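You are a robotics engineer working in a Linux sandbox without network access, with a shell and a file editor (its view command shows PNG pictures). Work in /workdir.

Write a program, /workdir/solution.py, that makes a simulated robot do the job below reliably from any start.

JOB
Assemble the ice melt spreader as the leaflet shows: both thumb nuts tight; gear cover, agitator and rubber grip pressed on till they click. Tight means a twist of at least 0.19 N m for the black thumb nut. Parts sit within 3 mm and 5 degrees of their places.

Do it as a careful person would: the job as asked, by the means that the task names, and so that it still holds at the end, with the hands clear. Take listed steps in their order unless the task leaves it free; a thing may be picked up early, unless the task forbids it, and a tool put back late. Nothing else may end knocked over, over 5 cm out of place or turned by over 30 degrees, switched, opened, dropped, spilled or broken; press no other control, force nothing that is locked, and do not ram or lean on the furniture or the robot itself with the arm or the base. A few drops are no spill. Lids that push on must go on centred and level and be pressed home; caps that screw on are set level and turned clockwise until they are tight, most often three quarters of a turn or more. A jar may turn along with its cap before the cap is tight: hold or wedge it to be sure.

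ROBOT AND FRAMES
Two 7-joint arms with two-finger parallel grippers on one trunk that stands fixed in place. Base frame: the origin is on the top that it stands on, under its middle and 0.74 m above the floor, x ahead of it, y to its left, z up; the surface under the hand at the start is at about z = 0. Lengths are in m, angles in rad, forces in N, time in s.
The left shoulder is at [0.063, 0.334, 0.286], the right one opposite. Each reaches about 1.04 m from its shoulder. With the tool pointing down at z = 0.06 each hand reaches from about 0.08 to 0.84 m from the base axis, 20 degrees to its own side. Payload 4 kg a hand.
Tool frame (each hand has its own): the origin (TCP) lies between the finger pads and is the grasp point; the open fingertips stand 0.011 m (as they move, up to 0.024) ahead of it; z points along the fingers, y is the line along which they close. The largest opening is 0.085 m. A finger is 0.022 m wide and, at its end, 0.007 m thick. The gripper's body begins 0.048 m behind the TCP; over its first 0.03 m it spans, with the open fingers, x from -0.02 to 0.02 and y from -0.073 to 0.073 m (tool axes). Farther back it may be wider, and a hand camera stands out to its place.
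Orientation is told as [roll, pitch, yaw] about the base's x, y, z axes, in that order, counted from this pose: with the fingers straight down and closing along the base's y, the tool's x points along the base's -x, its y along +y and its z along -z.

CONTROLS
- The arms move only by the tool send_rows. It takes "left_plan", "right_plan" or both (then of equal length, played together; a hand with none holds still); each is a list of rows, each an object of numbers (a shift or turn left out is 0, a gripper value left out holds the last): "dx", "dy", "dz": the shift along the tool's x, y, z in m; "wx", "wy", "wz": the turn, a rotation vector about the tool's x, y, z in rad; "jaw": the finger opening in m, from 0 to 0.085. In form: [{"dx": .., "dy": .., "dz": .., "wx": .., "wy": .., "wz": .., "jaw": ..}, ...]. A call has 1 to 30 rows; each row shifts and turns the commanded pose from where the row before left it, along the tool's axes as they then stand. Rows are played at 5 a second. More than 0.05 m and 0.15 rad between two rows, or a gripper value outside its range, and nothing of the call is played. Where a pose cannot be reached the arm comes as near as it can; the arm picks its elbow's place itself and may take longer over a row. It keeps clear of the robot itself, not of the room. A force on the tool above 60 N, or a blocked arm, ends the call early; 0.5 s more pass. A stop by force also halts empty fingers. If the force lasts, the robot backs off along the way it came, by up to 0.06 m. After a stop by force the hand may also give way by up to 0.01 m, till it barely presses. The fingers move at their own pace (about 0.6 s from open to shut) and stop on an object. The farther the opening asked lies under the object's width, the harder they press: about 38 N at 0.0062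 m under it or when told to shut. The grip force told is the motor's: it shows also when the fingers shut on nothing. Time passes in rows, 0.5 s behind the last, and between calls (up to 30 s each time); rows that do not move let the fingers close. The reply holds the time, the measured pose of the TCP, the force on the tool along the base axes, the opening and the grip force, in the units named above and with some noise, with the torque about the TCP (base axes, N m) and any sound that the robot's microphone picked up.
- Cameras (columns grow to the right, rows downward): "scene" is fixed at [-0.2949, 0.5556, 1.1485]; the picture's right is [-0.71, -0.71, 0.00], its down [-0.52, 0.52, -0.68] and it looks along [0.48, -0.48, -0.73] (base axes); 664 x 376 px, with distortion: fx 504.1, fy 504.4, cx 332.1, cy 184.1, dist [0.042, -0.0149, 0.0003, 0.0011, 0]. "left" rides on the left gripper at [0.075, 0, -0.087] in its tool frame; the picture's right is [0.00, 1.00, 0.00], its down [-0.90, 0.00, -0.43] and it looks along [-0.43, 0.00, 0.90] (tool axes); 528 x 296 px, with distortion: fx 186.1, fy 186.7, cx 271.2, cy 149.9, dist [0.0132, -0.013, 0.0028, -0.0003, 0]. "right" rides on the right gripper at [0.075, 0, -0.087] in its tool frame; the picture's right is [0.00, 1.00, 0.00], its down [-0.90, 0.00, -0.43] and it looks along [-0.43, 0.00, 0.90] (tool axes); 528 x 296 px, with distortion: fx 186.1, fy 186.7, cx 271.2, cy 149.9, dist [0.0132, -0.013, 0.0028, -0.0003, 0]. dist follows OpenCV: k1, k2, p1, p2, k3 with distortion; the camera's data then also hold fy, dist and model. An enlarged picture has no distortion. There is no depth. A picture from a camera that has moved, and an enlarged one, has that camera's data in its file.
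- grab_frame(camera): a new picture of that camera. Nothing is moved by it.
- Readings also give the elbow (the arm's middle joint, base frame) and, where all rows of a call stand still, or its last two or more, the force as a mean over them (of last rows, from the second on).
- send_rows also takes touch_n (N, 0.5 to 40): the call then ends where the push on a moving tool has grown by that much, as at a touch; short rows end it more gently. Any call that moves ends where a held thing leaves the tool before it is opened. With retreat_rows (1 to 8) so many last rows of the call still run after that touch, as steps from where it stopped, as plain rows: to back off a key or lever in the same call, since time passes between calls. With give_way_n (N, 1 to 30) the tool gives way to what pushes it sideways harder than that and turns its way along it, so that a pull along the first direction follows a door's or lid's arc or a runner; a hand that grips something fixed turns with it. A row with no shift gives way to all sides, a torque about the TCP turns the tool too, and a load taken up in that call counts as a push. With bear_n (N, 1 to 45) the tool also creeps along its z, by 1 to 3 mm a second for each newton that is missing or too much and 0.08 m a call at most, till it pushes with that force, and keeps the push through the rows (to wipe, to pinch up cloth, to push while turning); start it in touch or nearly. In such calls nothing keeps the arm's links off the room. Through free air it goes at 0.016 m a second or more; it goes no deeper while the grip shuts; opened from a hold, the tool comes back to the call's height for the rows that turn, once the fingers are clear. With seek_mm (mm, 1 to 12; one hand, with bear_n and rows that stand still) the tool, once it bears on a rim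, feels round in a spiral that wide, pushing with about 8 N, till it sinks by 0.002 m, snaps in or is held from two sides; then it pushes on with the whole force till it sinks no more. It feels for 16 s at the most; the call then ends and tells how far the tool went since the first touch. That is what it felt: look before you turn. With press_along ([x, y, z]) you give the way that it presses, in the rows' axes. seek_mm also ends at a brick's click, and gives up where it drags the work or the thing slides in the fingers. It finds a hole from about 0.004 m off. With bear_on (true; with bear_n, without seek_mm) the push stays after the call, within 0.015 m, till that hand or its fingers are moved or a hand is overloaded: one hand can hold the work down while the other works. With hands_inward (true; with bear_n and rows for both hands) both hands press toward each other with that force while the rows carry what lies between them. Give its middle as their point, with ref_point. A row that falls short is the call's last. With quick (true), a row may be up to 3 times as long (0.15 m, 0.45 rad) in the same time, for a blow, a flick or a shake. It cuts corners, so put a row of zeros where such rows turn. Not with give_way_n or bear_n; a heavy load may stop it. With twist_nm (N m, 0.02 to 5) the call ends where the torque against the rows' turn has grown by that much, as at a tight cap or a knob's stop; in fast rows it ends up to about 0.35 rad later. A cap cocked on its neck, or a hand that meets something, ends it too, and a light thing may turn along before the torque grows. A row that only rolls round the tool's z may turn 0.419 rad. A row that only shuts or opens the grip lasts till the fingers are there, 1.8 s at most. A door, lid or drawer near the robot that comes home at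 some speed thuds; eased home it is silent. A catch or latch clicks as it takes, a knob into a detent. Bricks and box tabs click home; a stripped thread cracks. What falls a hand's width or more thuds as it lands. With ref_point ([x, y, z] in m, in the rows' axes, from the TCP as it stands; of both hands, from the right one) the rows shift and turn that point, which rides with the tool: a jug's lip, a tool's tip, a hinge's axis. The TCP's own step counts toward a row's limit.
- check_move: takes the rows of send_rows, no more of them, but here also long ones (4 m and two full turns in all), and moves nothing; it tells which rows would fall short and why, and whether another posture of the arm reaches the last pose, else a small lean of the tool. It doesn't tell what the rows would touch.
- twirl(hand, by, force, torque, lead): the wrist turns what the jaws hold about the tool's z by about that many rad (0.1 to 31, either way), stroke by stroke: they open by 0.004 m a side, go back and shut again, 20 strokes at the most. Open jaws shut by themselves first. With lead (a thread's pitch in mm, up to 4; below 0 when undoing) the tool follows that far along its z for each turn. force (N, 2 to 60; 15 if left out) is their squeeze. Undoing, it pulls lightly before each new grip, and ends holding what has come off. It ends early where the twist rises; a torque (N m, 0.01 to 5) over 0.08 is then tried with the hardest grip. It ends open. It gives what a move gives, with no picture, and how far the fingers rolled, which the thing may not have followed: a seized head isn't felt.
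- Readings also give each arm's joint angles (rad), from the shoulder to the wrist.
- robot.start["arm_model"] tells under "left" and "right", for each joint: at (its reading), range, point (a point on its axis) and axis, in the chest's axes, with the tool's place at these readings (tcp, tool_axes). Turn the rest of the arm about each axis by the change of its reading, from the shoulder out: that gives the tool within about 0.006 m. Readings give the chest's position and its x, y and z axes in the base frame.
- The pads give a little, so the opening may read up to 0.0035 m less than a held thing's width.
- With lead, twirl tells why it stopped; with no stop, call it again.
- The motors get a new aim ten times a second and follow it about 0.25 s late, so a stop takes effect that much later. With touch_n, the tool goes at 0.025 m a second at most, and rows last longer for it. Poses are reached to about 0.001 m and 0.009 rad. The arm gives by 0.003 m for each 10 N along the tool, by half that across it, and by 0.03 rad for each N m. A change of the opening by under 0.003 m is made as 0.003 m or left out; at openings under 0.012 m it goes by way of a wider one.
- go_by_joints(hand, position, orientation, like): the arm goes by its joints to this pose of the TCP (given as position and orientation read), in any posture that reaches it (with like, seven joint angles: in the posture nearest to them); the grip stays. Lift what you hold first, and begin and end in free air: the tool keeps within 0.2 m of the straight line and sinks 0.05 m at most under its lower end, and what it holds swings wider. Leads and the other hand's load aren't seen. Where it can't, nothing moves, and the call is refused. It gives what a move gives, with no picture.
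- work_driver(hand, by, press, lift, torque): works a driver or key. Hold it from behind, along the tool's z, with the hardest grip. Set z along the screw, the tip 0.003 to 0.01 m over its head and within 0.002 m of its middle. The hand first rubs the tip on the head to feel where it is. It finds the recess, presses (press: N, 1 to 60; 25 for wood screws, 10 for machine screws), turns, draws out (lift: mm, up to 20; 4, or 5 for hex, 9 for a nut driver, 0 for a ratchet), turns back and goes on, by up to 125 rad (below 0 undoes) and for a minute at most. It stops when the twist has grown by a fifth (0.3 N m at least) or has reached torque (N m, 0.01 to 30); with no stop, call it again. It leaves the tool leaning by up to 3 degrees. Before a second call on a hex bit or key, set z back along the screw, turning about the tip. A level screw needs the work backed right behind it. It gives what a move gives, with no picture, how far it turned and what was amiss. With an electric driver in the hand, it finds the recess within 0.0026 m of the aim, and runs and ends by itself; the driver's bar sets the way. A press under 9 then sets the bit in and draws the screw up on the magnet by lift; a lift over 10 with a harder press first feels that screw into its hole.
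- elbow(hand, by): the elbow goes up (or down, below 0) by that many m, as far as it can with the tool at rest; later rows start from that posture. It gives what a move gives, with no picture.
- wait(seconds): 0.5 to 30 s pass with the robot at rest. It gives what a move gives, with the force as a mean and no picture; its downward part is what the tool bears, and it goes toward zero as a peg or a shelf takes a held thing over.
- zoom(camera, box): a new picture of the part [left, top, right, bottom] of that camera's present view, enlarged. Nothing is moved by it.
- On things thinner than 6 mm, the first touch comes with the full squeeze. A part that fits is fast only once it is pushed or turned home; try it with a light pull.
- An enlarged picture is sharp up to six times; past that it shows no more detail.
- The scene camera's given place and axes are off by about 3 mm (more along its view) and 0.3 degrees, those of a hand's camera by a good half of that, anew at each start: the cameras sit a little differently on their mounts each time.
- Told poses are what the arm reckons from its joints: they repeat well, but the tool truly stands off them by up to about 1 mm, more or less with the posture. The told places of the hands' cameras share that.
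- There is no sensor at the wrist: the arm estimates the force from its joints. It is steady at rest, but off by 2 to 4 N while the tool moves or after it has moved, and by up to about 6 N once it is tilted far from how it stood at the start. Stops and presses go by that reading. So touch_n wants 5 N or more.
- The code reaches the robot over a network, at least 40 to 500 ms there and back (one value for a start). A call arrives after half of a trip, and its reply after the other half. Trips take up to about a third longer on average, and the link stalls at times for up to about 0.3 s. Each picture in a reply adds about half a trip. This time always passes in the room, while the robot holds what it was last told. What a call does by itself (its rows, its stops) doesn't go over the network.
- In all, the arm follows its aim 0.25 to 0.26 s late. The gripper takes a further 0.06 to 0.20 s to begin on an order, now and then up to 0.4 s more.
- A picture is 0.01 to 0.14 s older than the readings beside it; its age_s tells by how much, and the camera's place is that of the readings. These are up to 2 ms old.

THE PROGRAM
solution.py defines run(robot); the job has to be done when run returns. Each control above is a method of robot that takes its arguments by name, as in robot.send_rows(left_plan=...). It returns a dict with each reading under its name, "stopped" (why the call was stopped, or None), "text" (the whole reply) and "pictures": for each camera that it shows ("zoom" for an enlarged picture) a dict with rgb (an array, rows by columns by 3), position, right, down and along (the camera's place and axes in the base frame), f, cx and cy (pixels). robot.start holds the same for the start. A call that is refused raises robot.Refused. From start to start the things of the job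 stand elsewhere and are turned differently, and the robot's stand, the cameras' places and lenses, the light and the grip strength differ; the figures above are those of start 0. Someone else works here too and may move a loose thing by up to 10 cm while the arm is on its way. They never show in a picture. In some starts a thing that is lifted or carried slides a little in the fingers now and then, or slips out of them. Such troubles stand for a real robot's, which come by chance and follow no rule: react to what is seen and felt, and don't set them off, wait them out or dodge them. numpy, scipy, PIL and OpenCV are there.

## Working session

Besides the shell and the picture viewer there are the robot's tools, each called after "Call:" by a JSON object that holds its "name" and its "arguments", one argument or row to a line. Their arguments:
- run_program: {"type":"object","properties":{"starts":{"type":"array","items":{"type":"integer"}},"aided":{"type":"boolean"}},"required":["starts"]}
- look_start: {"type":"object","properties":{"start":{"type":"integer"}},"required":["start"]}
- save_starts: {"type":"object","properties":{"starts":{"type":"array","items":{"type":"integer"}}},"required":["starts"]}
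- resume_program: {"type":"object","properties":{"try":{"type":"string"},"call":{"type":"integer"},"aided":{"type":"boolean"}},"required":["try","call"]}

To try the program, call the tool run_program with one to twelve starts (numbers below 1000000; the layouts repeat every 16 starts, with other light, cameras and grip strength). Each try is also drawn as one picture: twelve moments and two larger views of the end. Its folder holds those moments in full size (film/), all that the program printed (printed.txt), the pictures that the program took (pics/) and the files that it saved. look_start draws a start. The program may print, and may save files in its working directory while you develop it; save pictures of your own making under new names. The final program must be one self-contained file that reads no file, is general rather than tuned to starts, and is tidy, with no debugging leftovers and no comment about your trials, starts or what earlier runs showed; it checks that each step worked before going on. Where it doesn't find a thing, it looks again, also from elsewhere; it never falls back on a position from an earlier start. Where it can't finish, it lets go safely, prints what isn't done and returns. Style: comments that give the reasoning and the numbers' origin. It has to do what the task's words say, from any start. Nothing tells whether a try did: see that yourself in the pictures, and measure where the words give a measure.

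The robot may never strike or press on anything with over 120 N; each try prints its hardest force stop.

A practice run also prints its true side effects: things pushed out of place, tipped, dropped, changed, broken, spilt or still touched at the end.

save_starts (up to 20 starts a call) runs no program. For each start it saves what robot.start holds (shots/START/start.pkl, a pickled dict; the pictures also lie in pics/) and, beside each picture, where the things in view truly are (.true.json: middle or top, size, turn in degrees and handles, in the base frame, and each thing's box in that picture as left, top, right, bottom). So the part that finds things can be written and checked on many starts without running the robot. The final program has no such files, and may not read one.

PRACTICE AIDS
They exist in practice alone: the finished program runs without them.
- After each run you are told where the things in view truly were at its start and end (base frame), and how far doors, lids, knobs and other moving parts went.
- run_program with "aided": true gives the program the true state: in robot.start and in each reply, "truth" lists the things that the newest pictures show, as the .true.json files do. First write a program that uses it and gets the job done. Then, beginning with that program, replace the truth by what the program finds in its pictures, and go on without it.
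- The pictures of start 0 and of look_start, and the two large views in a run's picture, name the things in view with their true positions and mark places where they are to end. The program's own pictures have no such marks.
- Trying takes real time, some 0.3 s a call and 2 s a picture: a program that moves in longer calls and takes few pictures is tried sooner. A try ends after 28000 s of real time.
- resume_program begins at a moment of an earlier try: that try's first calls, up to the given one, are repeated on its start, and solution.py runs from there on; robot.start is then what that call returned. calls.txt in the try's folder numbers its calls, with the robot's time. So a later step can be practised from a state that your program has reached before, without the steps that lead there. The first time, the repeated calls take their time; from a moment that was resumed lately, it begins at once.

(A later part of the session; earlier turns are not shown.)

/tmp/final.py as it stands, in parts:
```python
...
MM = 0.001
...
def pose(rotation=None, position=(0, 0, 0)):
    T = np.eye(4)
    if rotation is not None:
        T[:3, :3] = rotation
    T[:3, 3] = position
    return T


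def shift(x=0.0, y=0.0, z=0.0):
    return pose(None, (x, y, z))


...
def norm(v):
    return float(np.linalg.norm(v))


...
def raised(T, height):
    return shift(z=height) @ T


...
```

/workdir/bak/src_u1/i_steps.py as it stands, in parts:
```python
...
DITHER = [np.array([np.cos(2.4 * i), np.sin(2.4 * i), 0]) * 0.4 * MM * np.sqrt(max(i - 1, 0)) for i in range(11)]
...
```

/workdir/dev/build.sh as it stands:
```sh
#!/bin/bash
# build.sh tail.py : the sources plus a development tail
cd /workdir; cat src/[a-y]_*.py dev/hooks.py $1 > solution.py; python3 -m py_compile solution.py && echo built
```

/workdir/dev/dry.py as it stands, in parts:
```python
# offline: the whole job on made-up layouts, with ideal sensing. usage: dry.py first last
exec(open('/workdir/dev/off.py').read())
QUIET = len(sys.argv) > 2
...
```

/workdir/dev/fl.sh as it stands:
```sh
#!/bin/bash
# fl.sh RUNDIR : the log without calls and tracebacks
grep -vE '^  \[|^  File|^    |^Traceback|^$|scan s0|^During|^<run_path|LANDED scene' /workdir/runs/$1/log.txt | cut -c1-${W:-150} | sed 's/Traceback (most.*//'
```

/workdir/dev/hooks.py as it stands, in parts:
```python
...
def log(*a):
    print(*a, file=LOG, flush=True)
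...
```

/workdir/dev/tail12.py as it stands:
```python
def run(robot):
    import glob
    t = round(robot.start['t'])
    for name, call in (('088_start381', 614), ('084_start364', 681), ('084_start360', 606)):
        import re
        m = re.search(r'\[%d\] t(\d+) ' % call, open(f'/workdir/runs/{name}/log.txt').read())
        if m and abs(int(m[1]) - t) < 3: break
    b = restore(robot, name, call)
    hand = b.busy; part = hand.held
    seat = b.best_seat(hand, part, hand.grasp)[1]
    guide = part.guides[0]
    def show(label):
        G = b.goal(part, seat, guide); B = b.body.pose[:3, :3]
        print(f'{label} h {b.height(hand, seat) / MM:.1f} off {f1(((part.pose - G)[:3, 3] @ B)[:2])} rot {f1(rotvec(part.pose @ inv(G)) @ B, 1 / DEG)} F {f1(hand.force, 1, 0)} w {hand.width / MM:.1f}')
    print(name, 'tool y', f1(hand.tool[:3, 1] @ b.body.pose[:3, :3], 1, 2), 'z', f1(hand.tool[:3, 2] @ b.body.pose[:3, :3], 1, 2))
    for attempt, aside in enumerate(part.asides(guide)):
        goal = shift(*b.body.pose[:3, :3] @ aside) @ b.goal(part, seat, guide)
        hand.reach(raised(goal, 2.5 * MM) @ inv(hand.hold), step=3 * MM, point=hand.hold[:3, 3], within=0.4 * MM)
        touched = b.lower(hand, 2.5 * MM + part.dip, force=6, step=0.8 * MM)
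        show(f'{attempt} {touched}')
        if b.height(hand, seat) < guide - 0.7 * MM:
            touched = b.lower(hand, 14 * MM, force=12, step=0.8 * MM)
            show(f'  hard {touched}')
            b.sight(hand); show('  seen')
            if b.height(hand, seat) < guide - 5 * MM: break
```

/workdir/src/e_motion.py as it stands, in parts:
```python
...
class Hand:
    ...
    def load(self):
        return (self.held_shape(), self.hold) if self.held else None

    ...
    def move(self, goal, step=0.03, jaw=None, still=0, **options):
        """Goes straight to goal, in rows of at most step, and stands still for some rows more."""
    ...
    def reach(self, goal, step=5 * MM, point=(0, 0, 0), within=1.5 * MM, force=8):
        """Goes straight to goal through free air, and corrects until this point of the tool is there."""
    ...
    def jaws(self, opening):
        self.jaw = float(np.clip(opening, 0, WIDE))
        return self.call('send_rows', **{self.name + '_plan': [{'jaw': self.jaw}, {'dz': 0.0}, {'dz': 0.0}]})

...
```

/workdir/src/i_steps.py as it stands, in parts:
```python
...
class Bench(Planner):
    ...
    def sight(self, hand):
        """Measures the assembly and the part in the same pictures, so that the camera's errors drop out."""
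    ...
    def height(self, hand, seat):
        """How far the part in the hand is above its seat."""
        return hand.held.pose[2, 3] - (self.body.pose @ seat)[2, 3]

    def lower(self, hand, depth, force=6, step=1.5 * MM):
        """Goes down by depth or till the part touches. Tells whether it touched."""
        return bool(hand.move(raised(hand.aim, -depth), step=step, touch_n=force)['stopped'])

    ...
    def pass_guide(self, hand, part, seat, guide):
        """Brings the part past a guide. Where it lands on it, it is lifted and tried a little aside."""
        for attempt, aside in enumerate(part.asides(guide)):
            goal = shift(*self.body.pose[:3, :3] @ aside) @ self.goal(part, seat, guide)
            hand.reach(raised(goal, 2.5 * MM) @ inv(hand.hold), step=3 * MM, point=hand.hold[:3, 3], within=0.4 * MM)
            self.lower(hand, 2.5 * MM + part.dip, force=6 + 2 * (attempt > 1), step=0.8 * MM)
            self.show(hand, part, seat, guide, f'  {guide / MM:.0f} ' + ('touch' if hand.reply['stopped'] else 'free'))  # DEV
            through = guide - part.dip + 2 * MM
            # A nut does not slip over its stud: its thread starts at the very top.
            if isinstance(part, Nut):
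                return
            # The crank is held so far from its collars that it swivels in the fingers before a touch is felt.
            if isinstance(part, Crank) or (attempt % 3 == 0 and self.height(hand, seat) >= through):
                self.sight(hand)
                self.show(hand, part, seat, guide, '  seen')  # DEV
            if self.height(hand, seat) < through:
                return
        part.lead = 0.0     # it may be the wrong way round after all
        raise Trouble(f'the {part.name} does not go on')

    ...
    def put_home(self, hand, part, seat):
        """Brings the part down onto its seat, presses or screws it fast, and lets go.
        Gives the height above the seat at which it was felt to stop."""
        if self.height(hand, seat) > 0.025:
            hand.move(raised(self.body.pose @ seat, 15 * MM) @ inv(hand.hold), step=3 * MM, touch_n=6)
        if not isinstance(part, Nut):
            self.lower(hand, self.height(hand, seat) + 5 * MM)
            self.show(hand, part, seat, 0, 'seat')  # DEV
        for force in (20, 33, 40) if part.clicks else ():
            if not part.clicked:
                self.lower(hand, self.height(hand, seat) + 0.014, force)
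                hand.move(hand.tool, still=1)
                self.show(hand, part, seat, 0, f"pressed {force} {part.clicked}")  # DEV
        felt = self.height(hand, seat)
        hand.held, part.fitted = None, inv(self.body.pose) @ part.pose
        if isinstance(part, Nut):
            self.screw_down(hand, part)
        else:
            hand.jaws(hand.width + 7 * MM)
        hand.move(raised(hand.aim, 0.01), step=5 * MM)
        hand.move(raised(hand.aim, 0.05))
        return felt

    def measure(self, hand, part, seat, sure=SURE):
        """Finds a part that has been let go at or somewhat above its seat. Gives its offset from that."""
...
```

```bash
cd /workdir && dev/fl.sh 088_start381 | sed -n '/== spinner/,/== rubber grip/p' | grep -v -E '^n[0-9]+ (body|hold|gripped|black)' | cut -c1-130; grep -n -E "^== " -A1 runs/088_start381/log.txt | grep -v '^--' | cut -c1-70
```

```text
== spinner disc: left, tilt 0 cost 1.0
n72 spinner disc s0.97 d 0.1 0.2 -0.5 r -0.1 -0.1 -0.1
n73 spinner disc s0.98 d -0.1 -0.1 -0.5 r -0.1 0.0 -0.0
n74 spinner disc s0.96 d -0.1 -0.0 -0.3 r -0.1 0.1 -0.0
width 19.2 of 20.0
n78 spindle s0.85 d 0.0 0.1 0.2 r -0.0 0.0 0.0
n80 spindle s0.85 d 0.1 0.1 0.1 r -0.0 0.0 -0.0
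  56 free h 50.8 off -0.1 0.1 rot 0.2 -0.2 -0.1
seat h -0.2 off 0.9 -0.2 rot 0.2 -0.2 -0.1
n82 check s0.98 d 0.5 -0.5 0.5 r -0.0 -0.3 -1.0
checked 0.6 -0.5 0.5 rot -0.0 -0.3 -1.0
== hopper deck: left, tilt 0 cost 0.5
n83 hopper deck s0.95 d 0.5 0.1 0.4 r -0.1 -0.0 0.1
n84 hopper deck s0.93 d 0.0 0.0 -0.3 r -0.2 -0.0 -0.0
n85 hopper deck s0.92 d 0.0 0.0 -0.3 r -0.1 0.1 0.1
width 57.6 of 57.0
n89 spindle s0.85 d -0.0 -0.0 0.1 r 0.0 -0.0 -0.0
n91 spindle s0.85 d 0.1 -0.1 0.1 r 0.1 0.0 -0.0
  32 free h 27.0 off 0.2 -0.3 rot -0.1 -0.5 -0.1
  12 free h 7.6 off 0.1 0.7 rot -0.1 -0.4 -0.2
seat h -0.1 off 0.0 -0.4 rot -0.1 -0.4 -0.0
n93 check s0.96 d 0.4 -0.5 -0.3 r 0.3 -0.3 -0.2
checked 0.4 -0.5 -0.3 rot 0.3 -0.3 -0.2
== black thumb nut: left, tilt 0 cost 1.9
width 25.3 of 25.0
  8 free h 5.9 off -0.7 -0.6 rot -0.2 0.1 0.1
n102 check s0.80 d 0.5 -0.3 5.3 r -2.0 -0.3 -12.1
twirled None h 5.3 q 1.32 1.13 0.08 0.47 -0.07 1.54 -1.22
n104 check s0.85 d 0.4 0.3 2.3 r 0.6 0.3 0.0
twirled None h 2.3 q 1.32 1.13 0.07 0.48 -0.06 1.53 -1.23
n106 check s0.85 d 1.5 -0.1 1.6 r -1.7 -0.1 0.0
twirled the twist at the wrist rose to the torqu h 1.6 q 1.32 1.13 0.06 0.49 -0.05 1.52 -1.23
grip 31 idle 0.05 twists 0.19 0.15 0.20 0.30 0.47 Fz 3
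n108 check s0.91 d 0.1 0.9 0.7 r 3.2 0.5 0.0
checked 0.1 0.9 0.7 rot 3.2 0.6 0.0
== black thumb nut: left, tilt 0 cost 1.4
width 25.6 of 25.0
  8 touch h 7.2 off 0.5 0.2 rot 0.0 -0.1 0.2
n117 check s0.88 d 1.3 0.4 6.1 r -1.3 -0.5 -12.0
twirled None h 6.1 q 1.15 0.97 0.11 0.82 -0.11 1.36 -1.25
n119 check s0.88 d 2.2 0.8 4.1 r 0.2 -0.9 0.0
twirled None h 4.1 q 1.16 0.96 0.10 0.85 -0.09 1.33 -1.25
n121 check s0.90 d 1.0 0.6 1.2 r 0.0 0.7 0.0
twirled the twist at the wrist rose to the torqu h 1.2 q 1.16 0.96 0.10 0.84 -0.09 1.33 -1.26
grip 31 idle 0.03 twists 0.11 0.07 0.25 0.27 0.40 Fz 4
n123 check s0.82 d -0.2 -0.1 0.4 r -1.7 1.2 0.0
checked -0.2 -0.1 0.4 rot -1.7 1.2 0.1
== flow disc: left, tilt 0 cost 1.1
n124 flow disc s1.00 d -0.0 -0.3 0.7 r 0.0 0.0 -0.0
n125 flow disc s0.95 d -0.0 -0.0 -0.1 r -0.1 -0.1 -0.1
n126 flow disc s0.98 d -0.1 0.3 -0.6 r -0.3 -0.1 -0.0
width 16.3 of 16.6
n130 spindle s0.86 d -0.0 -0.1 -0.0 r 0.1 0.0 0.0
n132 spindle s0.87 d -0.1 -0.2 -0.0 r 0.1 -0.0 0.0
  28 free h 23.8 off -0.7 0.5 rot -0.0 -0.2 0.2
seat h -0.3 off -0.2 -1.1 rot -0.3 -0.2 0.2
n134 check s0.97 d 0.2 -0.2 -1.8 r 1.0 -0.3 -0.0
checked 0.2 -0.2 -1.8 rot 1.0 -0.3 -0.0
== agitator: left, tilt 0 cost 0.9
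n135 agitator s0.94 d -0.3 -0.2 0.5 r 0.0 0.0 -0.0
n136 agitator s0.94 d -0.1 -0.2 0.3 r 0.0 -0.0 -0.0
n137 agitator s0.92 d 0.4 -0.2 -0.8 r -0.0 -0.1 -0.1
width 16.3 of 16.8
n141 spindle s0.88 d -0.1 -0.4 0.1 r 0.2 -0.1 -0.0
n143 spindle s0.79 d -0.2 -0.6 0.3 r 0.3 -0.1 -0.0
  9 free h 4.0 off 0.4 0.4 rot 0.0 0.2 -0.2
seat h 1.2 off 0.3 -0.8 rot 0.0 0.2 -0.2
pressed 20 False h 1.0 off 0.9 -1.6 rot -0.2 -0.2 -0.2
pressed 33 True h -0.3 off 0.6 -1.7 rot -0.7 -0.1 -0.2
n145 check s1.00 d 0.4 -0.4 -0.7 r -1.7 0.4 -0.4
checked 0.4 -0.4 -0.7 rot -1.7 0.4 -0.4
== rubber grip: right, tilt 24 cost 2.9
64:== gear spindle: left, tilt 0 cost 0.5
65-  [42] t54 l go_by_joints  p 396.6 221.4 482.6 F 0 -1 -0 Tz 0.13 w 
99:== gear crank: carried by right, tilts 35 36 w 14 cost 3.4 to 520 9
100-  [78] t107 l go_by_joints  p 408.1 -39.4 444.0 F -0 -1 0 Tz 0.07 
122:== gear crank: right, tilt 1 cost 2.3
123-  [102] t168 r go_by_joints  p 583.2 133.4 141.2 F -1 -1 0 Tz -0.1
157:== gear cover: right, tilt 20 cost 1.5
158-  [140] t225 r go_by_joints  p 352.0 -116.6 119.2 F 2 -1 -2 Tz -0.
195:== gear cover: right, tilt 19 cost 2.0
196-  [157] t249 r go_by_joints  p 312.1 -158.4 118.7 F 1 2 -1 Tz -0.1
244:== spinner disc: left, tilt 0 cost 1.0
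245-  [203] t321 l go_by_joints  p 297.7 213.0 356.9 F -1 0 -0 Tz 0.18
284:== hopper deck: left, tilt 0 cost 0.5
285-  [242] t391 l go_by_joints  p 415.4 -114.0 150.2 F -0 -1 0 Tz 0.1
324:== black thumb nut: left, tilt 0 cost 1.9
325-  [280] t459 l go_by_joints  p 264.1 -199.6 157.2 F -1 -2 1 Tz 0.2
438:== black thumb nut: left, tilt 0 cost 1.4
439-  [395] t808 l go_by_joints  p 444.1 -146.5 117.1 F 1 -1 1 Tz 0.09
553:== flow disc: left, tilt 0 cost 1.1
554-  [511] t1150 l go_by_joints  p 371.1 -19.3 122.9 F -1 -1 -1 Tz 0.
589:== agitator: left, tilt 0 cost 0.9
590-  [546] t1208 l go_by_joints  p 491.7 -208.1 122.8 F 1 -1 -1 Tz 0.
631:== rubber grip: right, tilt 24 cost 2.9
632-  [585] t1273 l go_by_joints  p 408.9 -38.2 458.5 F 0 -1 0 Tz 0.00
833:== rubber grip: left, tilt 38 cost 3.3
834-  [753] t1549 r go_by_joints  p 369.2 -232.3 402.6 F -3 -2 0 Tz -0
933:== rubber grip: left, tilt 54 cost 2.8
934-  [839] t1704 l go_by_joints  p 159.1 -167.0 334.4 F 1 -2 -1 Tz -0
982:== rubber grip: left, tilt 54 cost 3.6
983-  [858] t1802 r go_by_joints  p 92.9 -288.2 490.5 F -1 -3 2 Tz -0.
1051:== rubber grip: left, tilt 54 cost 5.2
1052-  [894] t1925 l go_by_joints  p 460.9 236.7 495.4 F 1 -1 -1 Tz 0.
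1091:== rubber grip: right, tilt 64 cost 5.6
1092-  [910] t1992 l go_by_joints  p 175.7 212.4 315.6 F 1 -1 1 Tz 0.1
1118:== hopper: right, tilt 0 cost 0.3
1119-REFUSED 1.63 0.73 -0.04 2.40 0.47 1.14 -0.02 -> 0.94 0.52 -0.02 1
1156:== lump sieve: right, tilt 0 cost 1.2
1157-  [973] t2104 r go_by_joints  p 359.0 -441.7 191.3 F -1 1 1 Tz 0.
```

```bash
cd /workdir && cp dev/tail12.py dev/tail14.py && printf '\n\ndef run(robot):\n    robot.grab_frame(camera="scene")\n' > dev/tail12.py && dev/build.sh dev/tail12.py
```

```text
built
```

Call:
{"name": "resume_program", "arguments": {
  "try": "088_start381",
  "call": 279
}}

```text
start 381: the program ran to its end; ended at 454 s after 1 calls; force stops 0; side effects: none; picture: runs/092_start381/film.png
truly, at the start (base frame, m): spreader body middle [0.265, -0.3, 0.061], turned 3.0 degrees; gear spindle middle [0.543, -0.023, 0.064], turned -121.0 degrees; gear crank middle [0.189, -0.394, 0.025], turned 179.0 degrees; spinner disc middle [0.254, 0.085, 0.011], turned 139.0 degrees; hopper deck middle [0.409, 0.108, 0.009], turned 175.0 degrees; flow disc middle [0.371, -0.019, 0.01], turned -125.0 degrees; hopper middle [0.576, -0.663, 0.04], turned -145.0 degrees; lump sieve middle [0.28, -0.572, 0.012], turned -119.0 degrees; gear cover middle [0.35, -0.119, 0.018], turned 40.0 degrees; black thumb nut middle [0.21, -0.035, 0.008], turned -33.0 degrees; black thumb nut middle [0.444, -0.147, 0.008], turned 119.0 degrees; agitator middle [0.492, -0.208, 0.009], turned 102.0 degrees; rubber grip middle [0.423, -0.482, 0.015], turned -84.0 degrees; crank rest middle [0.51, -0.447, 0.027], turned -90.0 degrees; spindle holder middle [0.543, -0.023, 0.008], turned -121.0 degrees; spreader leaflet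 middle [0.671, -0.313, 0.133], turned -86.0 degrees
truly, at the end (base frame, m): spreader body middle [0.267, -0.299, 0.061], turned 3.0 degrees; gear spindle middle [0.293, -0.298, 0.084], turned -147.0 degrees; gear crank middle [0.352, -0.296, 0.038], turned 3.0 degrees; spinner disc middle [0.293, -0.298, 0.097], turned 2.0 degrees; hopper deck middle [0.293, -0.298, 0.119], turned 2.0 degrees; flow disc middle [0.371, -0.019, 0.01], turned -125.0 degrees; hopper middle [0.576, -0.663, 0.04], turned -145.0 degrees; lump sieve middle [0.28, -0.572, 0.012], turned -119.0 degrees; gear cover middle [0.3, -0.297, 0.068], turned 3.0 degrees; black thumb nut middle [0.21, -0.035, 0.008], turned -33.0 degrees; black thumb nut middle [0.444, -0.147, 0.008], turned 119.0 degrees; agitator middle [0.492, -0.208, 0.009], turned 102.0 degrees; rubber grip middle [0.423, -0.482, 0.015], turned -84.0 degrees; crank rest middle [0.51, -0.447, 0.027], turned -90.0 degrees; spreader leaflet middle [0.671, -0.313, 0.133], turned -86.0 degrees; spindle holder middle [0.543, -0.023, 0.008], turned -121.0 degrees
```

Call:
{"name": "resume_program", "arguments": {
  "try": "088_start381",
  "call": 545
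}}

```text
start 381: the program ran to its end; ended at 1202 s after 1 calls; force stops 0; side effects: none; picture: runs/093_start381/film.png
truly, at the start (base frame, m): spreader body middle [0.265, -0.3, 0.061], turned 3.0 degrees; gear spindle middle [0.543, -0.023, 0.064], turned -121.0 degrees; gear crank middle [0.189, -0.394, 0.025], turned 179.0 degrees; spinner disc middle [0.254, 0.085, 0.011], turned 139.0 degrees; hopper deck middle [0.409, 0.108, 0.009], turned 175.0 degrees; flow disc middle [0.371, -0.019, 0.01], turned -125.0 degrees; hopper middle [0.576, -0.663, 0.04], turned -145.0 degrees; lump sieve middle [0.28, -0.572, 0.012], turned -119.0 degrees; gear cover middle [0.35, -0.119, 0.018], turned 40.0 degrees; black thumb nut middle [0.21, -0.035, 0.008], turned -33.0 degrees; black thumb nut middle [0.444, -0.147, 0.008], turned 119.0 degrees; agitator middle [0.492, -0.208, 0.009], turned 102.0 degrees; rubber grip middle [0.423, -0.482, 0.015], turned -84.0 degrees; crank rest middle [0.51, -0.447, 0.027], turned -90.0 degrees; spindle holder middle [0.543, -0.023, 0.008], turned -121.0 degrees; spreader leaflet middle [0.671, -0.313, 0.133], turned -86.0 degrees
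truly, at the end (base frame, m): spreader body middle [0.268, -0.3, 0.061], turned 1.0 degrees; gear spindle middle [0.294, -0.3, 0.084], turned -144.0 degrees; spinner disc middle [0.294, -0.299, 0.097], turned 12.0 degrees; hopper deck middle [0.294, -0.3, 0.118], turned 1.0 degrees; flow disc middle [0.293, -0.3, 0.123], turned -179.0 degrees; hopper middle [0.576, -0.663, 0.04], turned -145.0 degrees; lump sieve middle [0.28, -0.572, 0.012], turned -119.0 degrees; gear cover middle [0.301, -0.299, 0.068], turned 1.0 degrees; black thumb nut middle [0.242, -0.34, 0.121], turned -142.0 degrees; agitator middle [0.492, -0.208, 0.009], turned 102.0 degrees; rubber grip middle [0.423, -0.482, 0.015], turned -84.0 degrees; crank rest middle [0.51, -0.447, 0.027], turned -90.0 degrees; spreader leaflet middle [0.671, -0.313, 0.133], turned -86.0 degrees; spindle holder middle [0.543, -0.023, 0.008], turned -121.0 degrees
```

```bash
cd /workdir && cat > /tmp/g.py <<'EOF'
import re, glob, pickle, sys
import numpy as np
inv = np.linalg.inv
for d in sorted(glob.glob('runs/08[348]_start*')):
    L = open(d + '/log.txt').read().split('\n')
    f = open(d + '/states.pkl', 'rb'); pickle.load(f); S = {}
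    while True:
        try: s = pickle.load(f)
        except EOFError: break
        S[s['call']] = s
    on, call, out = False, 0, []
    for l in L:
        m = re.match(r'\s+\[(\d+)\]', l)
        if m: call = int(m[1])
        if l.startswith('== '): on = l.startswith('== rubber grip')
        m = re.match(r'(  83 \w+|seat|pressed \d+ \w+) h ([-\d.]+) off ([-\d.]+) ([-\d.]+)', l)
        if on and m:
            s = S[call]; hs = [h for h in s['hands'] if h[1] == 9]
            if not hs: continue
            things = s['things']
            # body = first thing with fitted None ... find by order
            out.append((m[1].strip(), float(m[2]), np.array([float(m[3]), float(m[4])]), hs[0][2], s))
    seats = [o for o in out if o[0] == 'seat']
    if not seats: continue
    lab, h, off, hold, s = seats[0]
    if 'names' not in globals():
        names = 1
    P = [t[0] for t in s['things']]
    body = P[0] if abs(P[0][2, 3]) < 0.003 and s['things'][0][1] is None else P[12]
    grip = [p for p in P if p is not None and p[2, 3] > 0.02 and np.linalg.norm((inv(body) @ p)[:2, 3] - (-0.104, 0)) < 0.012][0]
    tool = inv(body) @ grip @ inv(hold)
    z = tool[:2, 2] / np.linalg.norm(tool[:2, 2]); y = tool[:2, 1]
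    first = out[0]
    print(d[5:], 'elev %2.0f' % np.degrees(np.arcsin(-tool[2, 2])), 'n', len([o for o in out if o[0].startswith('83')]), 'first %s %.1f z %.1f y %.1f' % (first[0][3], first[1], first[2] @ z, first[2] @ y), '| seat z %.1f y %.1f' % (off @ z, off @ y), '| last z %.1f' % (out[-1][2] @ z))
EOF
python3 /tmp/g.py
```

```text
Traceback (most recent call last):
  File "/tmp/g.py", line 30, in <module>
    grip = [p for p in P if p is not None and p[2, 3] > 0.02 and np.linalg.norm((inv(body) @ p)[:2, 3] - (-0.104, 0)) < 0.012][0]
           ~~~~~~~~~~~~~~~~~~~~~~~~~~~~~~~~~~~~~~~~~~~~~~~~~~~~~~~~~~~~~~~~~~~~~~~~~~~~~~~~~~~~~~~~~~~~~~~~~~~~~~~~~~~~~~~~~~~^^^
IndexError: list index out of range
```

```bash
cd /workdir && grep -n "GRIP_POST =\|self.room = \|Room(" src/*.py; sed -n '/^class Room/,/^class Hand/p' src/e_motion.py | head -30
```

```text
src/b_parts.py:9:GRIP_POST = (-104, 0)
src/g_search.py:70:        self.robot, self.room = robot, Room()
class Room:
    """All that the hands must keep off."""

    def __init__(self):
        self.things = []
        self.wall = None        # a pose on the table's far edge whose x axis points into the wall

    def clearance(self, balls, skip=()):
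        """The least free space around these balls, less each obstacle's margin; 0.05 m at most."""
        centres, radii = balls[:, :3], balls[:, 3]
        # Only the fingertips have any business near the table.
        least = min(0.05, np.min(centres[:, 2] - radii - 0.2 * (radii - 4 * MM)))
        if self.wall is not None:
            # A shelf juts out from the wall to 0.11 m before the table's edge, from 0.55 m up.
            # The wall's direction is taken from the leaflet, which stands askew by up to 5 degrees;
            # the 2 cm of free air on all long ways cover part of that doubt.
            local = apply(inv(self.wall), centres)
            ahead = -local[:, 0] - np.maximum(0.08 * np.abs(local[:, 1]) - 0.02, 0)
            before, below = ahead - 0.115, 0.54 - centres[:, 2]
            shelf = np.hypot(np.maximum(before, 0), np.maximum(below, 0)) + np.minimum(np.maximum(before, below), 0)
            least = min(least, np.min(np.minimum(ahead + 0.01, shelf) - radii))
        for thing in self.things:
            if thing.pose is None or thing in skip:
                continue
            near = np.linalg.norm(centres - thing.centre(), axis=1) - radii - thing.radius - thing.margin < least
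            if near.any():
                gaps = thing.shape.distance(apply(inv(thing.pose), centres[near])) - radii[near]
                least = min(least, gaps.min() - thing.margin)
        return least
```

```bash
cd /workdir && sed -n 68,80p src/g_search.py; sed -i 's/body = P\[0\] if.*/body = [p for p, t in zip(P, s["things"]) if p is not None and t[1] is None and abs(p[2, 3]) < 0.003 and np.linalg.norm(p[:2, 3] - [q for q, u in zip(P, s["things"]) if u[1] is not None][0][:2, 3]) < 0.006][0]/' /tmp/g.py; python3 /tmp/g.py
```

```text
    def __init__(self, robot):
        self.robot, self.room = robot, Room()
        self.hands = [Hand(robot, name, self.room) for name in ('left', 'right')]
        self.hands[0].other, self.hands[1].other = self.hands[::-1]
        self.body, self.parts = Body('spreader body', body_shape(), 'blue', 360), part_list()
        self.holder = Loose('spindle holder', holder_shape(), 'wood', 90)
        self.rest = Loose('crank rest', rest_shape(), 'wood', 360)
        # The leaflet is seen from afar only, so it gets a wide margin.
        self.leaflet = Thing('spreader leaflet', leaflet_shape(), 20 * MM)
        self.trunk = Thing('trunk', trunk_shape(), 10 * MM)
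        self.trunk.pose = np.eye(4)
        self.room.things += [self.body, *self.parts, self.holder, self.rest, self.leaflet, self.trunk]
083_start348 elev 27 n 4 first t 83.4 z -0.4 y 0.1 | seat z 1.4 y -0.1 | last z 0.8
083_start349 elev 27 n 7 first t 81.1 z 1.3 y -0.2 | seat z 0.8 y 0.1 | last z -0.4
083_start350 elev 45 n 5 first t 86.2 z 0.8 y -0.0 | seat z -0.5 y -0.8 | last z 0.2
083_start351 elev 36 n 5 first t 81.7 z -0.5 y -0.6 | seat z 0.1 y 0.3 | last z 0.4
083_start352 elev 34 n 1 first f 80.7 z -0.1 y 0.4 | seat z -2.0 y 0.7 | last z -0.6
083_start353 elev 46 n 1 first f 80.4 z 0.0 y -0.4 | seat z -0.9 y 0.3 | last z 0.4
083_start354 elev 44 n 1 first f 79.8 z -0.5 y 0.1 | seat z 0.0 y 0.1 | last z 0.6
083_start355 elev 25 n 5 first t 82.1 z 0.2 y -0.3 | seat z 0.1 y -0.5 | last z 1.2
083_start356 elev 48 n 1 first f 79.1 z -0.9 y 0.1 | seat z -0.1 y -0.2 | last z 0.9
083_start357 elev 43 n 2 first t 81.7 z -0.5 y 0.3 | seat z 0.3 y 0.7 | last z 1.5
083_start358 elev 49 n 4 first f 81.6 z 0.0 y 0.1 | seat z 2.3 y -0.5 | last z -1.2
083_start359 elev 44 n 5 first t 80.6 z -0.1 y -0.1 | seat z -1.0 y 0.2 | last z -1.0
084_start360 elev 47 n 18 first t 81.3 z 0.3 y 0.3 | seat z 3.0 y 0.2 | last z 1.7
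084_start361 elev 46 n 4 first t 81.6 z -0.6 y 0.0 | seat z 0.4 y 0.6 | last z 0.5
084_start362 elev 36 n 3 first f 80.7 z 0.2 y 0.0 | seat z -1.2 y 0.0 | last z -1.4
084_start363 elev 55 n 2 first f 81.3 z -0.0 y -0.6 | seat z 0.7 y 1.0 | last z 1.4
084_start364 elev 28 n 15 first t 83.6 z 0.0 y 0.0 | seat z 2.9 y -0.2 | last z 2.3
084_start366 elev 45 n 4 first t 81.0 z -0.0 y -0.1 | seat z -0.3 y -1.2 | last z -0.6
084_start367 elev 36 n 1 first f 79.5 z 0.5 y -0.1 | seat z 0.2 y -0.1 | last z 0.2
084_start368 elev 44 n 3 first t 81.7 z -0.3 y 0.4 | seat z -1.1 y 0.4 | last z -0.4
084_start369 elev 44 n 4 first t 81.1 z -0.2 y -0.2 | seat z -0.1 y 0.4 | last z 0.5
084_start370 elev 45 n 1 first f 79.2 z 0.4 y 0.3 | seat z 0.5 y 0.2 | last z 0.7
084_start371 elev 44 n 5 first t 81.3 z -0.3 y 0.2 | seat z -0.7 y 0.1 | last z -0.5
088_start372 elev 44 n 1 first f 78.8 z -0.1 y 0.3 | seat z -1.3 y 0.0 | last z -2.2
088_start373 elev 47 n 2 first t 87.8 z -0.1 y 0.4 | seat z 2.1 y -0.3 | last z 0.5
088_start374 elev 50 n 4 first t 82.2 z -0.2 y 0.8 | seat z 0.9 y -0.6 | last z -6.4
088_start375 elev 44 n 1 first t 80.4 z -0.5 y 0.1 | seat z -0.2 y 0.2 | last z -2.1
088_start376 elev 48 n 1 first t 81.5 z 0.4 y -0.2 | seat z 2.0 y -0.4 | last z 1.4
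088_start377 elev 25 n 1 first t 80.4 z 0.2 y 0.9 | seat z -0.2 y 0.1 | last z -0.1
088_start378 elev 33 n 2 first f 81.4 z -0.3 y 0.1 | seat z -1.4 y 0.3 | last z 0.8
088_start379 elev 53 n 2 first t 81.5 z -0.1 y -0.6 | seat z 1.1 y 0.5 | last z 1.2
088_start380 elev 27 n 2 first t 83.8 z -0.0 y 0.2 | seat z 1.3 y 0.0 | last z 1.1
088_start381 elev 42 n 28 first t 81.4 z 1.7 y -0.6 | seat z 0.5 y 0.2 | last z -0.3
088_start382 elev 45 n 4 first t 81.3 z -0.3 y 0.3 | seat z -1.3 y 0.0 | last z -0.9
088_start383 elev 36 n 3 first t 80.7 z -0.0 y -0.4 | seat z -0.0 y -0.8 | last z -0.3
```

```bash
cd /workdir && grep -n "def asides" -A6 src/f_table.py; sed -n 108,135p src/f_table.py; grep -n "def best_seat" -A22 src/h_plan.py; grep -n "def seats" -A12 src/f_table.py
```

```text
143:    def asides(self, guide):
144-        """Where it is tried at a guide, one after the other, as offsets in the body's frame. The spindle's
145-        chamfer finds a hole from 1.5 mm off, so the tries may lie farther apart there."""
146-        return DITHER * (2.5 if self.on_spindle and guide == self.guides[0] else 1)
147-
148-    def misses(self, T):
149-        """Other poses in which it may have come to rest when it was meant to take the pose T."""
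--
348:    def asides(self, guide):
349-        """The round axle finds the notches by itself, but the collars leave the wall only 1.2 mm a side."""
350-        return np.array([0, -0.9, 0.9, 0])[:, None] * (MM, 0, 0)
351-
352-    def stages(self, T):
353-        """Let go part of the way there, it rolls over onto its side."""
354-        return [self.lying(T), self.resting(lean(T), roll(T))]
--
390:    def asides(self, guide):
391-        """Its mouth is so far from the fingers that its place is known to 2 mm only."""
392-        return DITHER * 1.7
393-
394-    def squeezed(self, direction, width):
395-        """The hollow rubber goes oval over its whole length."""
396-        return Group([(self.shape, pose(np.eye(3) - (1 - width / (29.4 * MM)) * np.outer(direction, direction)))])

class Part(Loose):
    """A part that stands on the table and is taken from above by a round hub.

    seat is its pose in the body's frame. width is the hub's, tips the fingertips' height on the part,
    and guides the heights above its seat at which it meets a shaft, post or rim (all in millimetres)."""

    stands = True
    swing = 0.0         # how far the hand rolls to and fro at the seat
    dip = 4.5 * MM      # how far it is lowered past a guide before it counts as through
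    tilts = (0, 15, -15, 30, -30, 45, -45)

    def __init__(self, name, shape, colour, period, seat, width, tips, guides, clicks=False, on_spindle=False):
        super().__init__(name, shape, colour, period)
        self.seat, self.clicks, self.on_spindle = seat, clicks, on_spindle
        self.width, self.tips, self.guides = width * MM, tips, np.array(guides) * MM
        self.clicked = False

    def is_on(self):
        """Whether it is so far on that it is only to be set right, since pulling might lift the body."""
        height = np.inf if self.fitted is None else self.fitted[2, 3] - self.seat[2, 3]
        return self.clicked or height < (self.guides[-1] - 1.5 * MM if self.clicks else 5 * MM)

    def usable(self, hold):
        """Whether it can be put in while it has this pose in the tool frame."""
        return True

    def grasps(self):
45:    def best_seat(self, hand, part, grasp):
46-        """Of the part's equal seats, the one that the hand reaches best with this grasp, and its cost."""
47-        height, jaw = self.over_seat(part, part.seat) + 5 * MM, grasp.width + 6 * MM
48-        return min(((self.passage(hand, self.body.pose @ seat @ grasp.pose, height, jaw, part, part.swing), seat)
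49-                    for seat in part.seats()), key=FIRST)
50-
51-    def nearest_seat(self, part):
52-        return min(part.seats(), key=lambda seat: norm(rotvec(inv(self.body.pose @ seat) @ part.pose)))
53-
54-    def plan(self, part, T, limit=np.inf):
55-        """The cost, the hand and the grasp with which the part goes best to its seat, from the pose T if given."""
56-        best = (limit, None, None)
57-        for grasp, hand in itertools.product(sorted(part.grasps(), key=lambda grasp: grasp.cost), self.hands):
58-            cost = grasp.cost + self.mishaps[hand, part]
59-            if cost < best[0] and grasp.fits:
60-                cost += 0 if T is None else 0.5 * self.take_cost(hand, part, T, grasp)
61-                if cost < best[0]:
62-                    best = min(best, (cost + self.best_seat(hand, part, grasp)[0], hand, grasp), key=FIRST)
63-        return best
64-
65-    def free_spots(self, part):
66-        """Empty places on the table between the things on it, first those that both hands reach well."""
67-        known = [thing for thing in self.room.things if thing.pose is not None]
139:    def seats(self):
140-        """The poses in the body's frame that all count as its seat."""
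141-        return [self.seat @ turn(z=a) for a in np.arange(0, 2 * np.pi - 1e-6, self.period or 15 * DEG)]
142-
143-    def asides(self, guide):
144-        """Where it is tried at a guide, one after the other, as offsets in the body's frame. The spindle's
145-        chamfer finds a hole from 1.5 mm off, so the tries may lie farther apart there."""
146-        return DITHER * (2.5 if self.on_spindle and guide == self.guides[0] else 1)
147-
148-    def misses(self, T):
149-        """Other poses in which it may have come to rest when it was meant to take the pose T."""
150-        return []
151-
```

```bash
cd /workdir && python3 - <<'EOF'
s = open('dev/tail14.py').read()
a = s.index("    for attempt, aside")
s = s[:a] + '''    hand.jaws(26 * MM); show('loose')
    for attempt, x in enumerate((0, 1.5, -1.5, 3, -3)):
        goal = b.goal(part, seat, guide) @ shift(x * MM)
        hand.reach(raised(goal, 2.5 * MM) @ inv(hand.hold), step=3 * MM, point=hand.hold[:3, 3], within=0.4 * MM)
        touched = b.lower(hand, 2.5 * MM + part.dip, force=6, step=0.8 * MM)
        show(f'{x} {touched}')
        if b.height(hand, seat) < guide - 0.7 * MM:
            touched = b.lower(hand, 14 * MM, force=12, step=0.8 * MM)
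            show(f'  hard {touched}')
            b.sight(hand); show('  seen')
            if b.height(hand, seat) < guide - 5 * MM: break
    else:
        return
    hand.jaws(19 * MM)
    for force in (6, 20, 33, 40):
        if not part.clicked:
            b.lower(hand, max(b.height(hand, seat), 0) + force * 0.7 * MM, force)
            hand.move(hand.tool, still=1)
            show(f'pressed {force} {part.clicked}')
'''
open('dev/tail12.py', 'w').write(s)
EOF
dev/build.sh dev/tail12.py
```

```text
built
```

Call:
{"name": "resume_program", "arguments": {
  "try": "088_start381",
  "call": 614
}}

```text
start 381: the program ran to its end; ended at 1374 s after 29 calls; force stops 0; side effects: spread grip is still touched; picture: runs/094_start381/film.png
truly, at the start (base frame, m): spreader body middle [0.265, -0.3, 0.061], turned 3.0 degrees; gear spindle middle [0.543, -0.023, 0.064], turned -121.0 degrees; gear crank middle [0.189, -0.394, 0.025], turned 179.0 degrees; spinner disc middle [0.254, 0.085, 0.011], turned 139.0 degrees; hopper deck middle [0.409, 0.108, 0.009], turned 175.0 degrees; flow disc middle [0.371, -0.019, 0.01], turned -125.0 degrees; hopper middle [0.576, -0.663, 0.04], turned -145.0 degrees; lump sieve middle [0.28, -0.572, 0.012], turned -119.0 degrees; gear cover middle [0.35, -0.119, 0.018], turned 40.0 degrees; black thumb nut middle [0.21, -0.035, 0.008], turned -33.0 degrees; black thumb nut middle [0.444, -0.147, 0.008], turned 119.0 degrees; agitator middle [0.492, -0.208, 0.009], turned 102.0 degrees; rubber grip middle [0.423, -0.482, 0.015], turned -84.0 degrees; crank rest middle [0.51, -0.447, 0.027], turned -90.0 degrees; spindle holder middle [0.543, -0.023, 0.008], turned -121.0 degrees; spreader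 leaflet middle [0.671, -0.313, 0.133], turned -86.0 degrees
truly, at the end (base frame, m): spreader body middle [0.266, -0.296, 0.061], turned -1.0 degrees; gear crank middle [0.352, -0.298, 0.038], turned -1.0 degrees; spinner disc middle [0.293, -0.297, 0.097], turned 9.0 degrees; hopper deck middle [0.293, -0.297, 0.118], turned -1.0 degrees; flow disc middle [0.292, -0.297, 0.123], turned 178.0 degrees; hopper middle [0.576, -0.663, 0.04], turned -145.0 degrees; lump sieve middle [0.28, -0.572, 0.012], turned -119.0 degrees; gear cover middle [0.299, -0.296, 0.068], turned -1.0 degrees; black thumb nut middle [0.24, -0.335, 0.121], turned -145.0 degrees; black thumb nut middle [0.345, -0.258, 0.121], turned 53.0 degrees; agitator middle [0.293, -0.297, 0.142], turned 178.0 degrees; rubber grip middle [0.186, -0.29, 0.142], turned 111.0 degrees; crank rest middle [0.51, -0.447, 0.027], turned -90.0 degrees
088_start381 tool y 0.97 0.26 0.01 z 0.24 -0.86 -0.45
loose h 85.8 off 0.3 -0.4 rot -0.1 -0.1 -0.0 F 1 -0 -1 w 29.4
0 True h 84.3 off -0.1 -0.2 rot -0.3 0.1 -0.1 F 0 -1 1 w 29.4
1.5 True h 85.0 off 0.2 -2.3 rot -0.2 -0.3 0.4 F -3 2 -1 w 29.4
-1.5 True h 83.7 off -0.0 1.6 rot -0.2 -0.2 -0.1 F -1 -1 -1 w 29.4
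3 True h 82.9 off 1.0 -5.2 rot -0.3 0.3 -0.2 F -3 -0 -1 w 30.1
-3 True h 82.2 off -0.4 3.8 rot 0.3 -0.3 0.1 F 0 1 -1 w 29.4
  hard True h 80.7 off -0.9 2.9 rot 0.1 -0.1 -0.4 F 0 -1 0 w 29.4
  seen h 80.2 off -1.2 1.6 rot 5.5 1.0 1.9 F 4 2 1 w 29.4
```

Call:
{"name": "resume_program", "arguments": {
  "try": "084_start364",
  "call": 681
}}

```text
start 364: the program crashed; ended at 1501 s after 6 calls; force stops 0; side effects: none; picture: runs/095_start364/film.png
truly, at the start (base frame, m): spreader body middle [0.262, -0.124, 0.061], turned 66.0 degrees; gear spindle middle [0.166, 0.037, 0.064], turned -53.0 degrees; gear crank middle [0.296, -0.457, 0.025], turned -139.0 degrees; spinner disc middle [0.061, 0.172, 0.011], turned 125.0 degrees; hopper deck middle [0.237, 0.298, 0.009], turned -156.0 degrees; flow disc middle [0.407, -0.193, 0.01], turned -153.0 degrees; hopper middle [0.695, -0.384, 0.04], turned -156.0 degrees; lump sieve middle [0.525, -0.469, 0.012], turned -64.0 degrees; gear cover middle [0.098, -0.09, 0.018], turned 134.0 degrees; black thumb nut middle [0.171, -0.347, 0.008], turned -178.0 degrees; black thumb nut middle [0.404, -0.039, 0.008], turned 116.0 degrees; agitator middle [0.283, -0.282, 0.009], turned -91.0 degrees; rubber grip middle [0.461, -0.349, 0.015], turned -118.0 degrees; spreader leaflet middle [0.523, 0.06, 0.133], turned -44.0 degrees; crank rest middle [0.535, -0.168, 0.027], turned -45.0 degrees
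truly, at the end (base frame, m): spreader body middle [0.262, -0.123, 0.061], turned 64.0 degrees; gear crank middle [0.3, -0.047, 0.038], turned 64.0 degrees; spinner disc middle [0.274, -0.1, 0.097], turned -26.0 degrees; hopper deck middle [0.274, -0.1, 0.118], turned -116.0 degrees; flow disc middle [0.274, -0.1, 0.123], turned -115.0 degrees; hopper middle [0.695, -0.384, 0.04], turned -156.0 degrees; lump sieve middle [0.525, -0.469, 0.012], turned -64.0 degrees; gear cover middle [0.276, -0.094, 0.068], turned 64.0 degrees; black thumb nut middle [0.26, -0.036, 0.121], turned 160.0 degrees; black thumb nut middle [0.286, -0.164, 0.121], turned 26.0 degrees; agitator middle [0.274, -0.1, 0.142], turned -116.0 degrees; rubber grip middle [0.312, -0.21, 0.015], turned -120.0 degrees; spindle holder middle [0.165, 0.037, 0.008], turned -53.0 degrees; crank rest middle [0.535, -0.168, 0.027], turned -45.0 degrees; spreader leaflet middle [0.523, 0.06, 0.133], turned -44.0 degrees
084_start364 tool y -0.87 0.50 0.01 z 0.44 0.77 -0.46
Traceback (most recent call last):
  File "solution.py", line 2919, in run
    hand.jaws(26 * MM); show('loose')
    ~~~~~~~~~^^^^^^^^^
  File "solution.py", line 1063, in jaws
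    return self.call('send_rows', **{self.name + '_plan': [{'jaw': self.jaw}, {'dz': 0.0}, {'dz': 0.0}]})
           ~~~~~~~~~^^^^^^^^^^^^^^^^^^^^^^^^^^^^^^^^^^^^^^^^^^^^^^^^^^^^^^^^^^^^^^^^^^^^^^^^^^^^^^^^^^^^^
  File "solution.py", line 919, in call
    raise Trouble(f'the {part.name} has slipped out')
<run_path>.Trouble: the rubber grip has slipped out
```

Call:
{"name": "resume_program", "arguments": {
  "try": "084_start360",
  "call": 606
}}

```text
start 360: the program ran to its end; ended at 1351 s after 17 calls; force stops 0; side effects: spread grip is still touched; picture: runs/096_start360/film.png
truly, at the start (base frame, m): spreader body middle [0.4, -0.126, 0.061], turned 60.0 degrees; gear spindle middle [0.259, 0.079, 0.064], turned -11.0 degrees; gear crank middle [0.652, -0.151, 0.038], turned -42.0 degrees; spinner disc middle [0.214, -0.038, 0.011], turned 120.0 degrees; hopper deck middle [0.228, 0.262, 0.009], turned -122.0 degrees; flow disc middle [0.189, -0.16, 0.01], turned -36.0 degrees; hopper middle [0.53, -0.308, 0.04], turned 169.0 degrees; lump sieve middle [0.237, -0.413, 0.012], turned 33.0 degrees; gear cover middle [0.211, -0.259, 0.018], turned -144.0 degrees; black thumb nut middle [0.169, 0.046, 0.008], turned 26.0 degrees; black thumb nut middle [0.347, 0.039, 0.008], turned -102.0 degrees; agitator middle [0.477, -0.429, 0.009], turned -39.0 degrees; rubber grip middle [0.793, -0.18, 0.015], turned -105.0 degrees; spreader leaflet middle [0.53, 0.138, 0.133], turned -45.0 degrees; spindle holder middle [0.259, 0.079, 0.008], turned -11.0 degrees; crank rest middle [0.642, -0.142, 0.027], turned -42.0 degrees
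truly, at the end (base frame, m): spreader body middle [0.401, -0.125, 0.061], turned 61.0 degrees; gear crank middle [0.442, -0.05, 0.038], turned 61.0 degrees; spinner disc middle [0.414, -0.102, 0.097], turned -29.0 degrees; hopper deck middle [0.413, -0.102, 0.118], turned 61.0 degrees; flow disc middle [0.414, -0.102, 0.123], turned 61.0 degrees; hopper middle [0.53, -0.308, 0.04], turned 169.0 degrees; lump sieve middle [0.237, -0.413, 0.012], turned 33.0 degrees; gear cover middle [0.417, -0.096, 0.068], turned 61.0 degrees; black thumb nut middle [0.404, -0.037, 0.121], turned 94.0 degrees; black thumb nut middle [0.423, -0.167, 0.121], turned -93.0 degrees; agitator middle [0.414, -0.102, 0.142], turned 61.0 degrees; rubber grip middle [0.363, -0.193, 0.073], turned -56.0 degrees; crank rest middle [0.642, -0.142, 0.027], turned -42.0 degrees; spindle holder middle [0.259, 0.079, 0.008], turned -11.0 degrees; spreader leaflet middle [0.53, 0.138, 0.133], turned -45.0 degrees
084_start360 tool y -0.86 0.51 0.00 z 0.36 0.61 -0.71
loose h 85.3 off 0.3 0.2 rot 0.2 0.1 -0.2 F 2 -1 -2 w 30.0
0 True h 81.0 off 0.1 0.3 rot -0.3 0.0 0.4 F 2 -0 -0 w 30.0
  hard True h 79.1 off 0.2 0.5 rot -0.3 0.0 0.3 F 2 -0 -1 w 30.0
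  seen h 60.0 off 3.0 5.0 rot 5.0 -2.8 0.4 F 2 -0 -1 w 30.0
pressed 6 False h 59.8 off 2.9 5.2 rot 5.1 -2.8 0.5 F 2 -1 -1 w 30.0
pressed 20 False h 57.7 off 2.9 4.5 rot 4.9 -2.7 0.4 F 3 -1 -2 w 30.0
pressed 33 True h -1.7 off 3.9 7.2 rot 5.4 -3.0 0.3 F 2 -3 1 w 30.0
```

```bash
cd /workdir && python3 - <<'EOF'
import sys; sys.path.insert(0,'/workdir/dev'); from ed import *
sub('f', '''as offsets in the body's frame. The spindle's''', '''as offsets in its own frame. The spindle's''')
sub('f', '''np.array([0, -0.9, 0.9, 0])[:, None] * (MM, 0, 0)''', '''np.array([0, -0.9, 0.9, 0])[:, None] * (0, 0, MM)''')
sub('f', '''        """Its mouth is so far from the fingers that its place is known to 2 mm only."""
        return DITHER * 1.7
''', '''        """Its mouth is far from the fingers. Its place is known to 1 mm between them, but only to 3 mm
        along x, which is the way it swivels and the way the camera looks."""
        return MM * np.array([(0, 0, 0), (0, 0, 0), (1.6, 0, 0), (-1.6, 0, 0), (3, 0, 0), (0.8, 0.9, 0), (0.8, -0.9, 0),
                              (-3, 0, 0), (2.4, -0.7, 0), (-1, 0.7, 0), (4.2, 0.3, 0)])
''')
sub('i', '''            goal = shift(*self.body.pose[:3, :3] @ aside) @ self.goal(part, seat, guide)
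''', '''            goal = self.goal(part, seat, guide) @ shift(*aside)
''')
sub('i', '''            # The crank is held so far''', '''            # The fingers squeeze the grip's mouth oval, so it wants a firm push once the post's tip is in it.
            if isinstance(part, Grip) and self.height(hand, seat) < guide - 0.7 * MM:
                self.lower(hand, 12 * MM, force=13, step=0.8 * MM)
                self.show(hand, part, seat, guide, f'  {guide / MM:.0f} firm')  # DEV
            # The crank is held so far''')
sub('i', '''                self.lower(hand, self.height(hand, seat) + 0.014, force)
''', '''                # A stretched arm gives by up to 1 mm for each newton.
                self.lower(hand, max(self.height(hand, seat), 0) + max(0.014, force * 0.8 * MM), force)
''')
EOF
grep -n "def put_home" -A22 src/i_steps.py; grep -n "def call" -A42 src/e_motion.py
```

```text
265:    def put_home(self, hand, part, seat):
266-        """Brings the part down onto its seat, presses or screws it fast, and lets go.
267-        Gives the height above the seat at which it was felt to stop."""
268-        if self.height(hand, seat) > 0.025:
269-            hand.move(raised(self.body.pose @ seat, 15 * MM) @ inv(hand.hold), step=3 * MM, touch_n=6)
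270-        if not isinstance(part, Nut):
271-            self.lower(hand, self.height(hand, seat) + 5 * MM)
272-            self.show(hand, part, seat, 0, 'seat')  # DEV
273-        for force in (20, 33, 40) if part.clicks else ():
274-            if not part.clicked:
275-                # A stretched arm gives by up to 1 mm for each newton.
276-                self.lower(hand, max(self.height(hand, seat), 0) + max(0.014, force * 0.8 * MM), force)
277-                hand.move(hand.tool, still=1)
278-                self.show(hand, part, seat, 0, f"pressed {force} {part.clicked}")  # DEV
279-        felt = self.height(hand, seat)
280-        hand.held, part.fitted = None, inv(self.body.pose) @ part.pose
281-        if isinstance(part, Nut):
282-            self.screw_down(hand, part)
283-        else:
284-            hand.jaws(hand.width + 7 * MM)
285-        hand.move(raised(hand.aim, 0.01), step=5 * MM)
286-        hand.move(raised(hand.aim, 0.05))
287-        return felt
110:    def call(self, control, **arguments):
111-        try:
112-            reply = getattr(self.robot, control)(**arguments)
113-        except self.robot.Refused as refusal:
114-            raise Refusal(f'the {self.name} arm refused {control}: {refusal}') from None
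115-        # A snap is told once, in whichever reply comes next; a picture's reply has no readings.
116-        if self.held and 'snap' in reply.get('heard', ''):
117-            self.held.clicked = True
118-        before = self.tool
119-        if control not in ('grab_frame', 'zoom'):
120-            self.note(reply)
121-            self.other.note(reply)
122-            self.settled = False
123-        trace(self, control, arguments, reply)  # DEV
124-        if 'blocked' in str(reply.get('stopped')):
125-            self.aim, self.way_back = self.tool, before
126-            raise Trouble(f'the {self.name} arm was blocked')
127-        # The jaws are told to go well under a part's width, and only the part keeps them from it.
128-        if self.held and self.width < self.jaw + 1.2 * MM:
129-            part, self.held, self.aim = self.held, None, self.tool
130-            dropped(self, part, reply)  # DEV
131-            part.fall()
132-            raise Trouble(f'the {part.name} has slipped out')
133-        return reply
134-
135-    def settle(self):
136-        """The arm creeps on by some 0.5 mm after a call has returned."""
137-        if not self.settled:
138-            self.call('wait', seconds=0.5)
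139-        self.settled = True
140-
141-    # -- looking
142-
143-    def screens(self, tool, jaw, load=None):
144-        """What hides the room from the hand's camera: the fingers and a load (shape, pose in the tool)."""
145-        return [(finger_screen(jaw), tool)] + ([(load[0], tool @ load[1])] if load else [])
146-
147-    def held_shape(self):
148-        return self.held.squeezed(self.hold[1, :3], self.width)
149-
150-    def load(self):
151-        return (self.held_shape(), self.hold) if self.held else None
152-
```

```bash
cd /workdir && python3 - <<'EOF'
import sys; sys.path.insert(0,'/workdir/dev'); from ed import *
sub('i', '''                # A stretched arm gives by up to 1 mm for each newton.
                self.lower(hand, max(self.height(hand, seat), 0) + max(0.014, force * 0.8 * MM), force)
''', '''                # The way has to last till the force is there: a stretched arm gives by 0.7 mm for each newton.
                self.lower(hand, max(self.height(hand, seat), 0) + force * 0.7 * MM, force)
''')
s = open('dev/tail14.py').read()
a = s.index("    guide = part")
s = s[:a] + '''    b.pass_guide(hand, part, seat, part.guides[0])
    b.put_home(hand, part, seat)
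    b.measure(hand, part, seat)
    print(''.join(l for l in open('log.txt') if not l.startswith('  [')))
'''
open('dev/tail12.py', 'w').write(s)
EOF
dev/build.sh dev/tail12.py
```

```text
built
```

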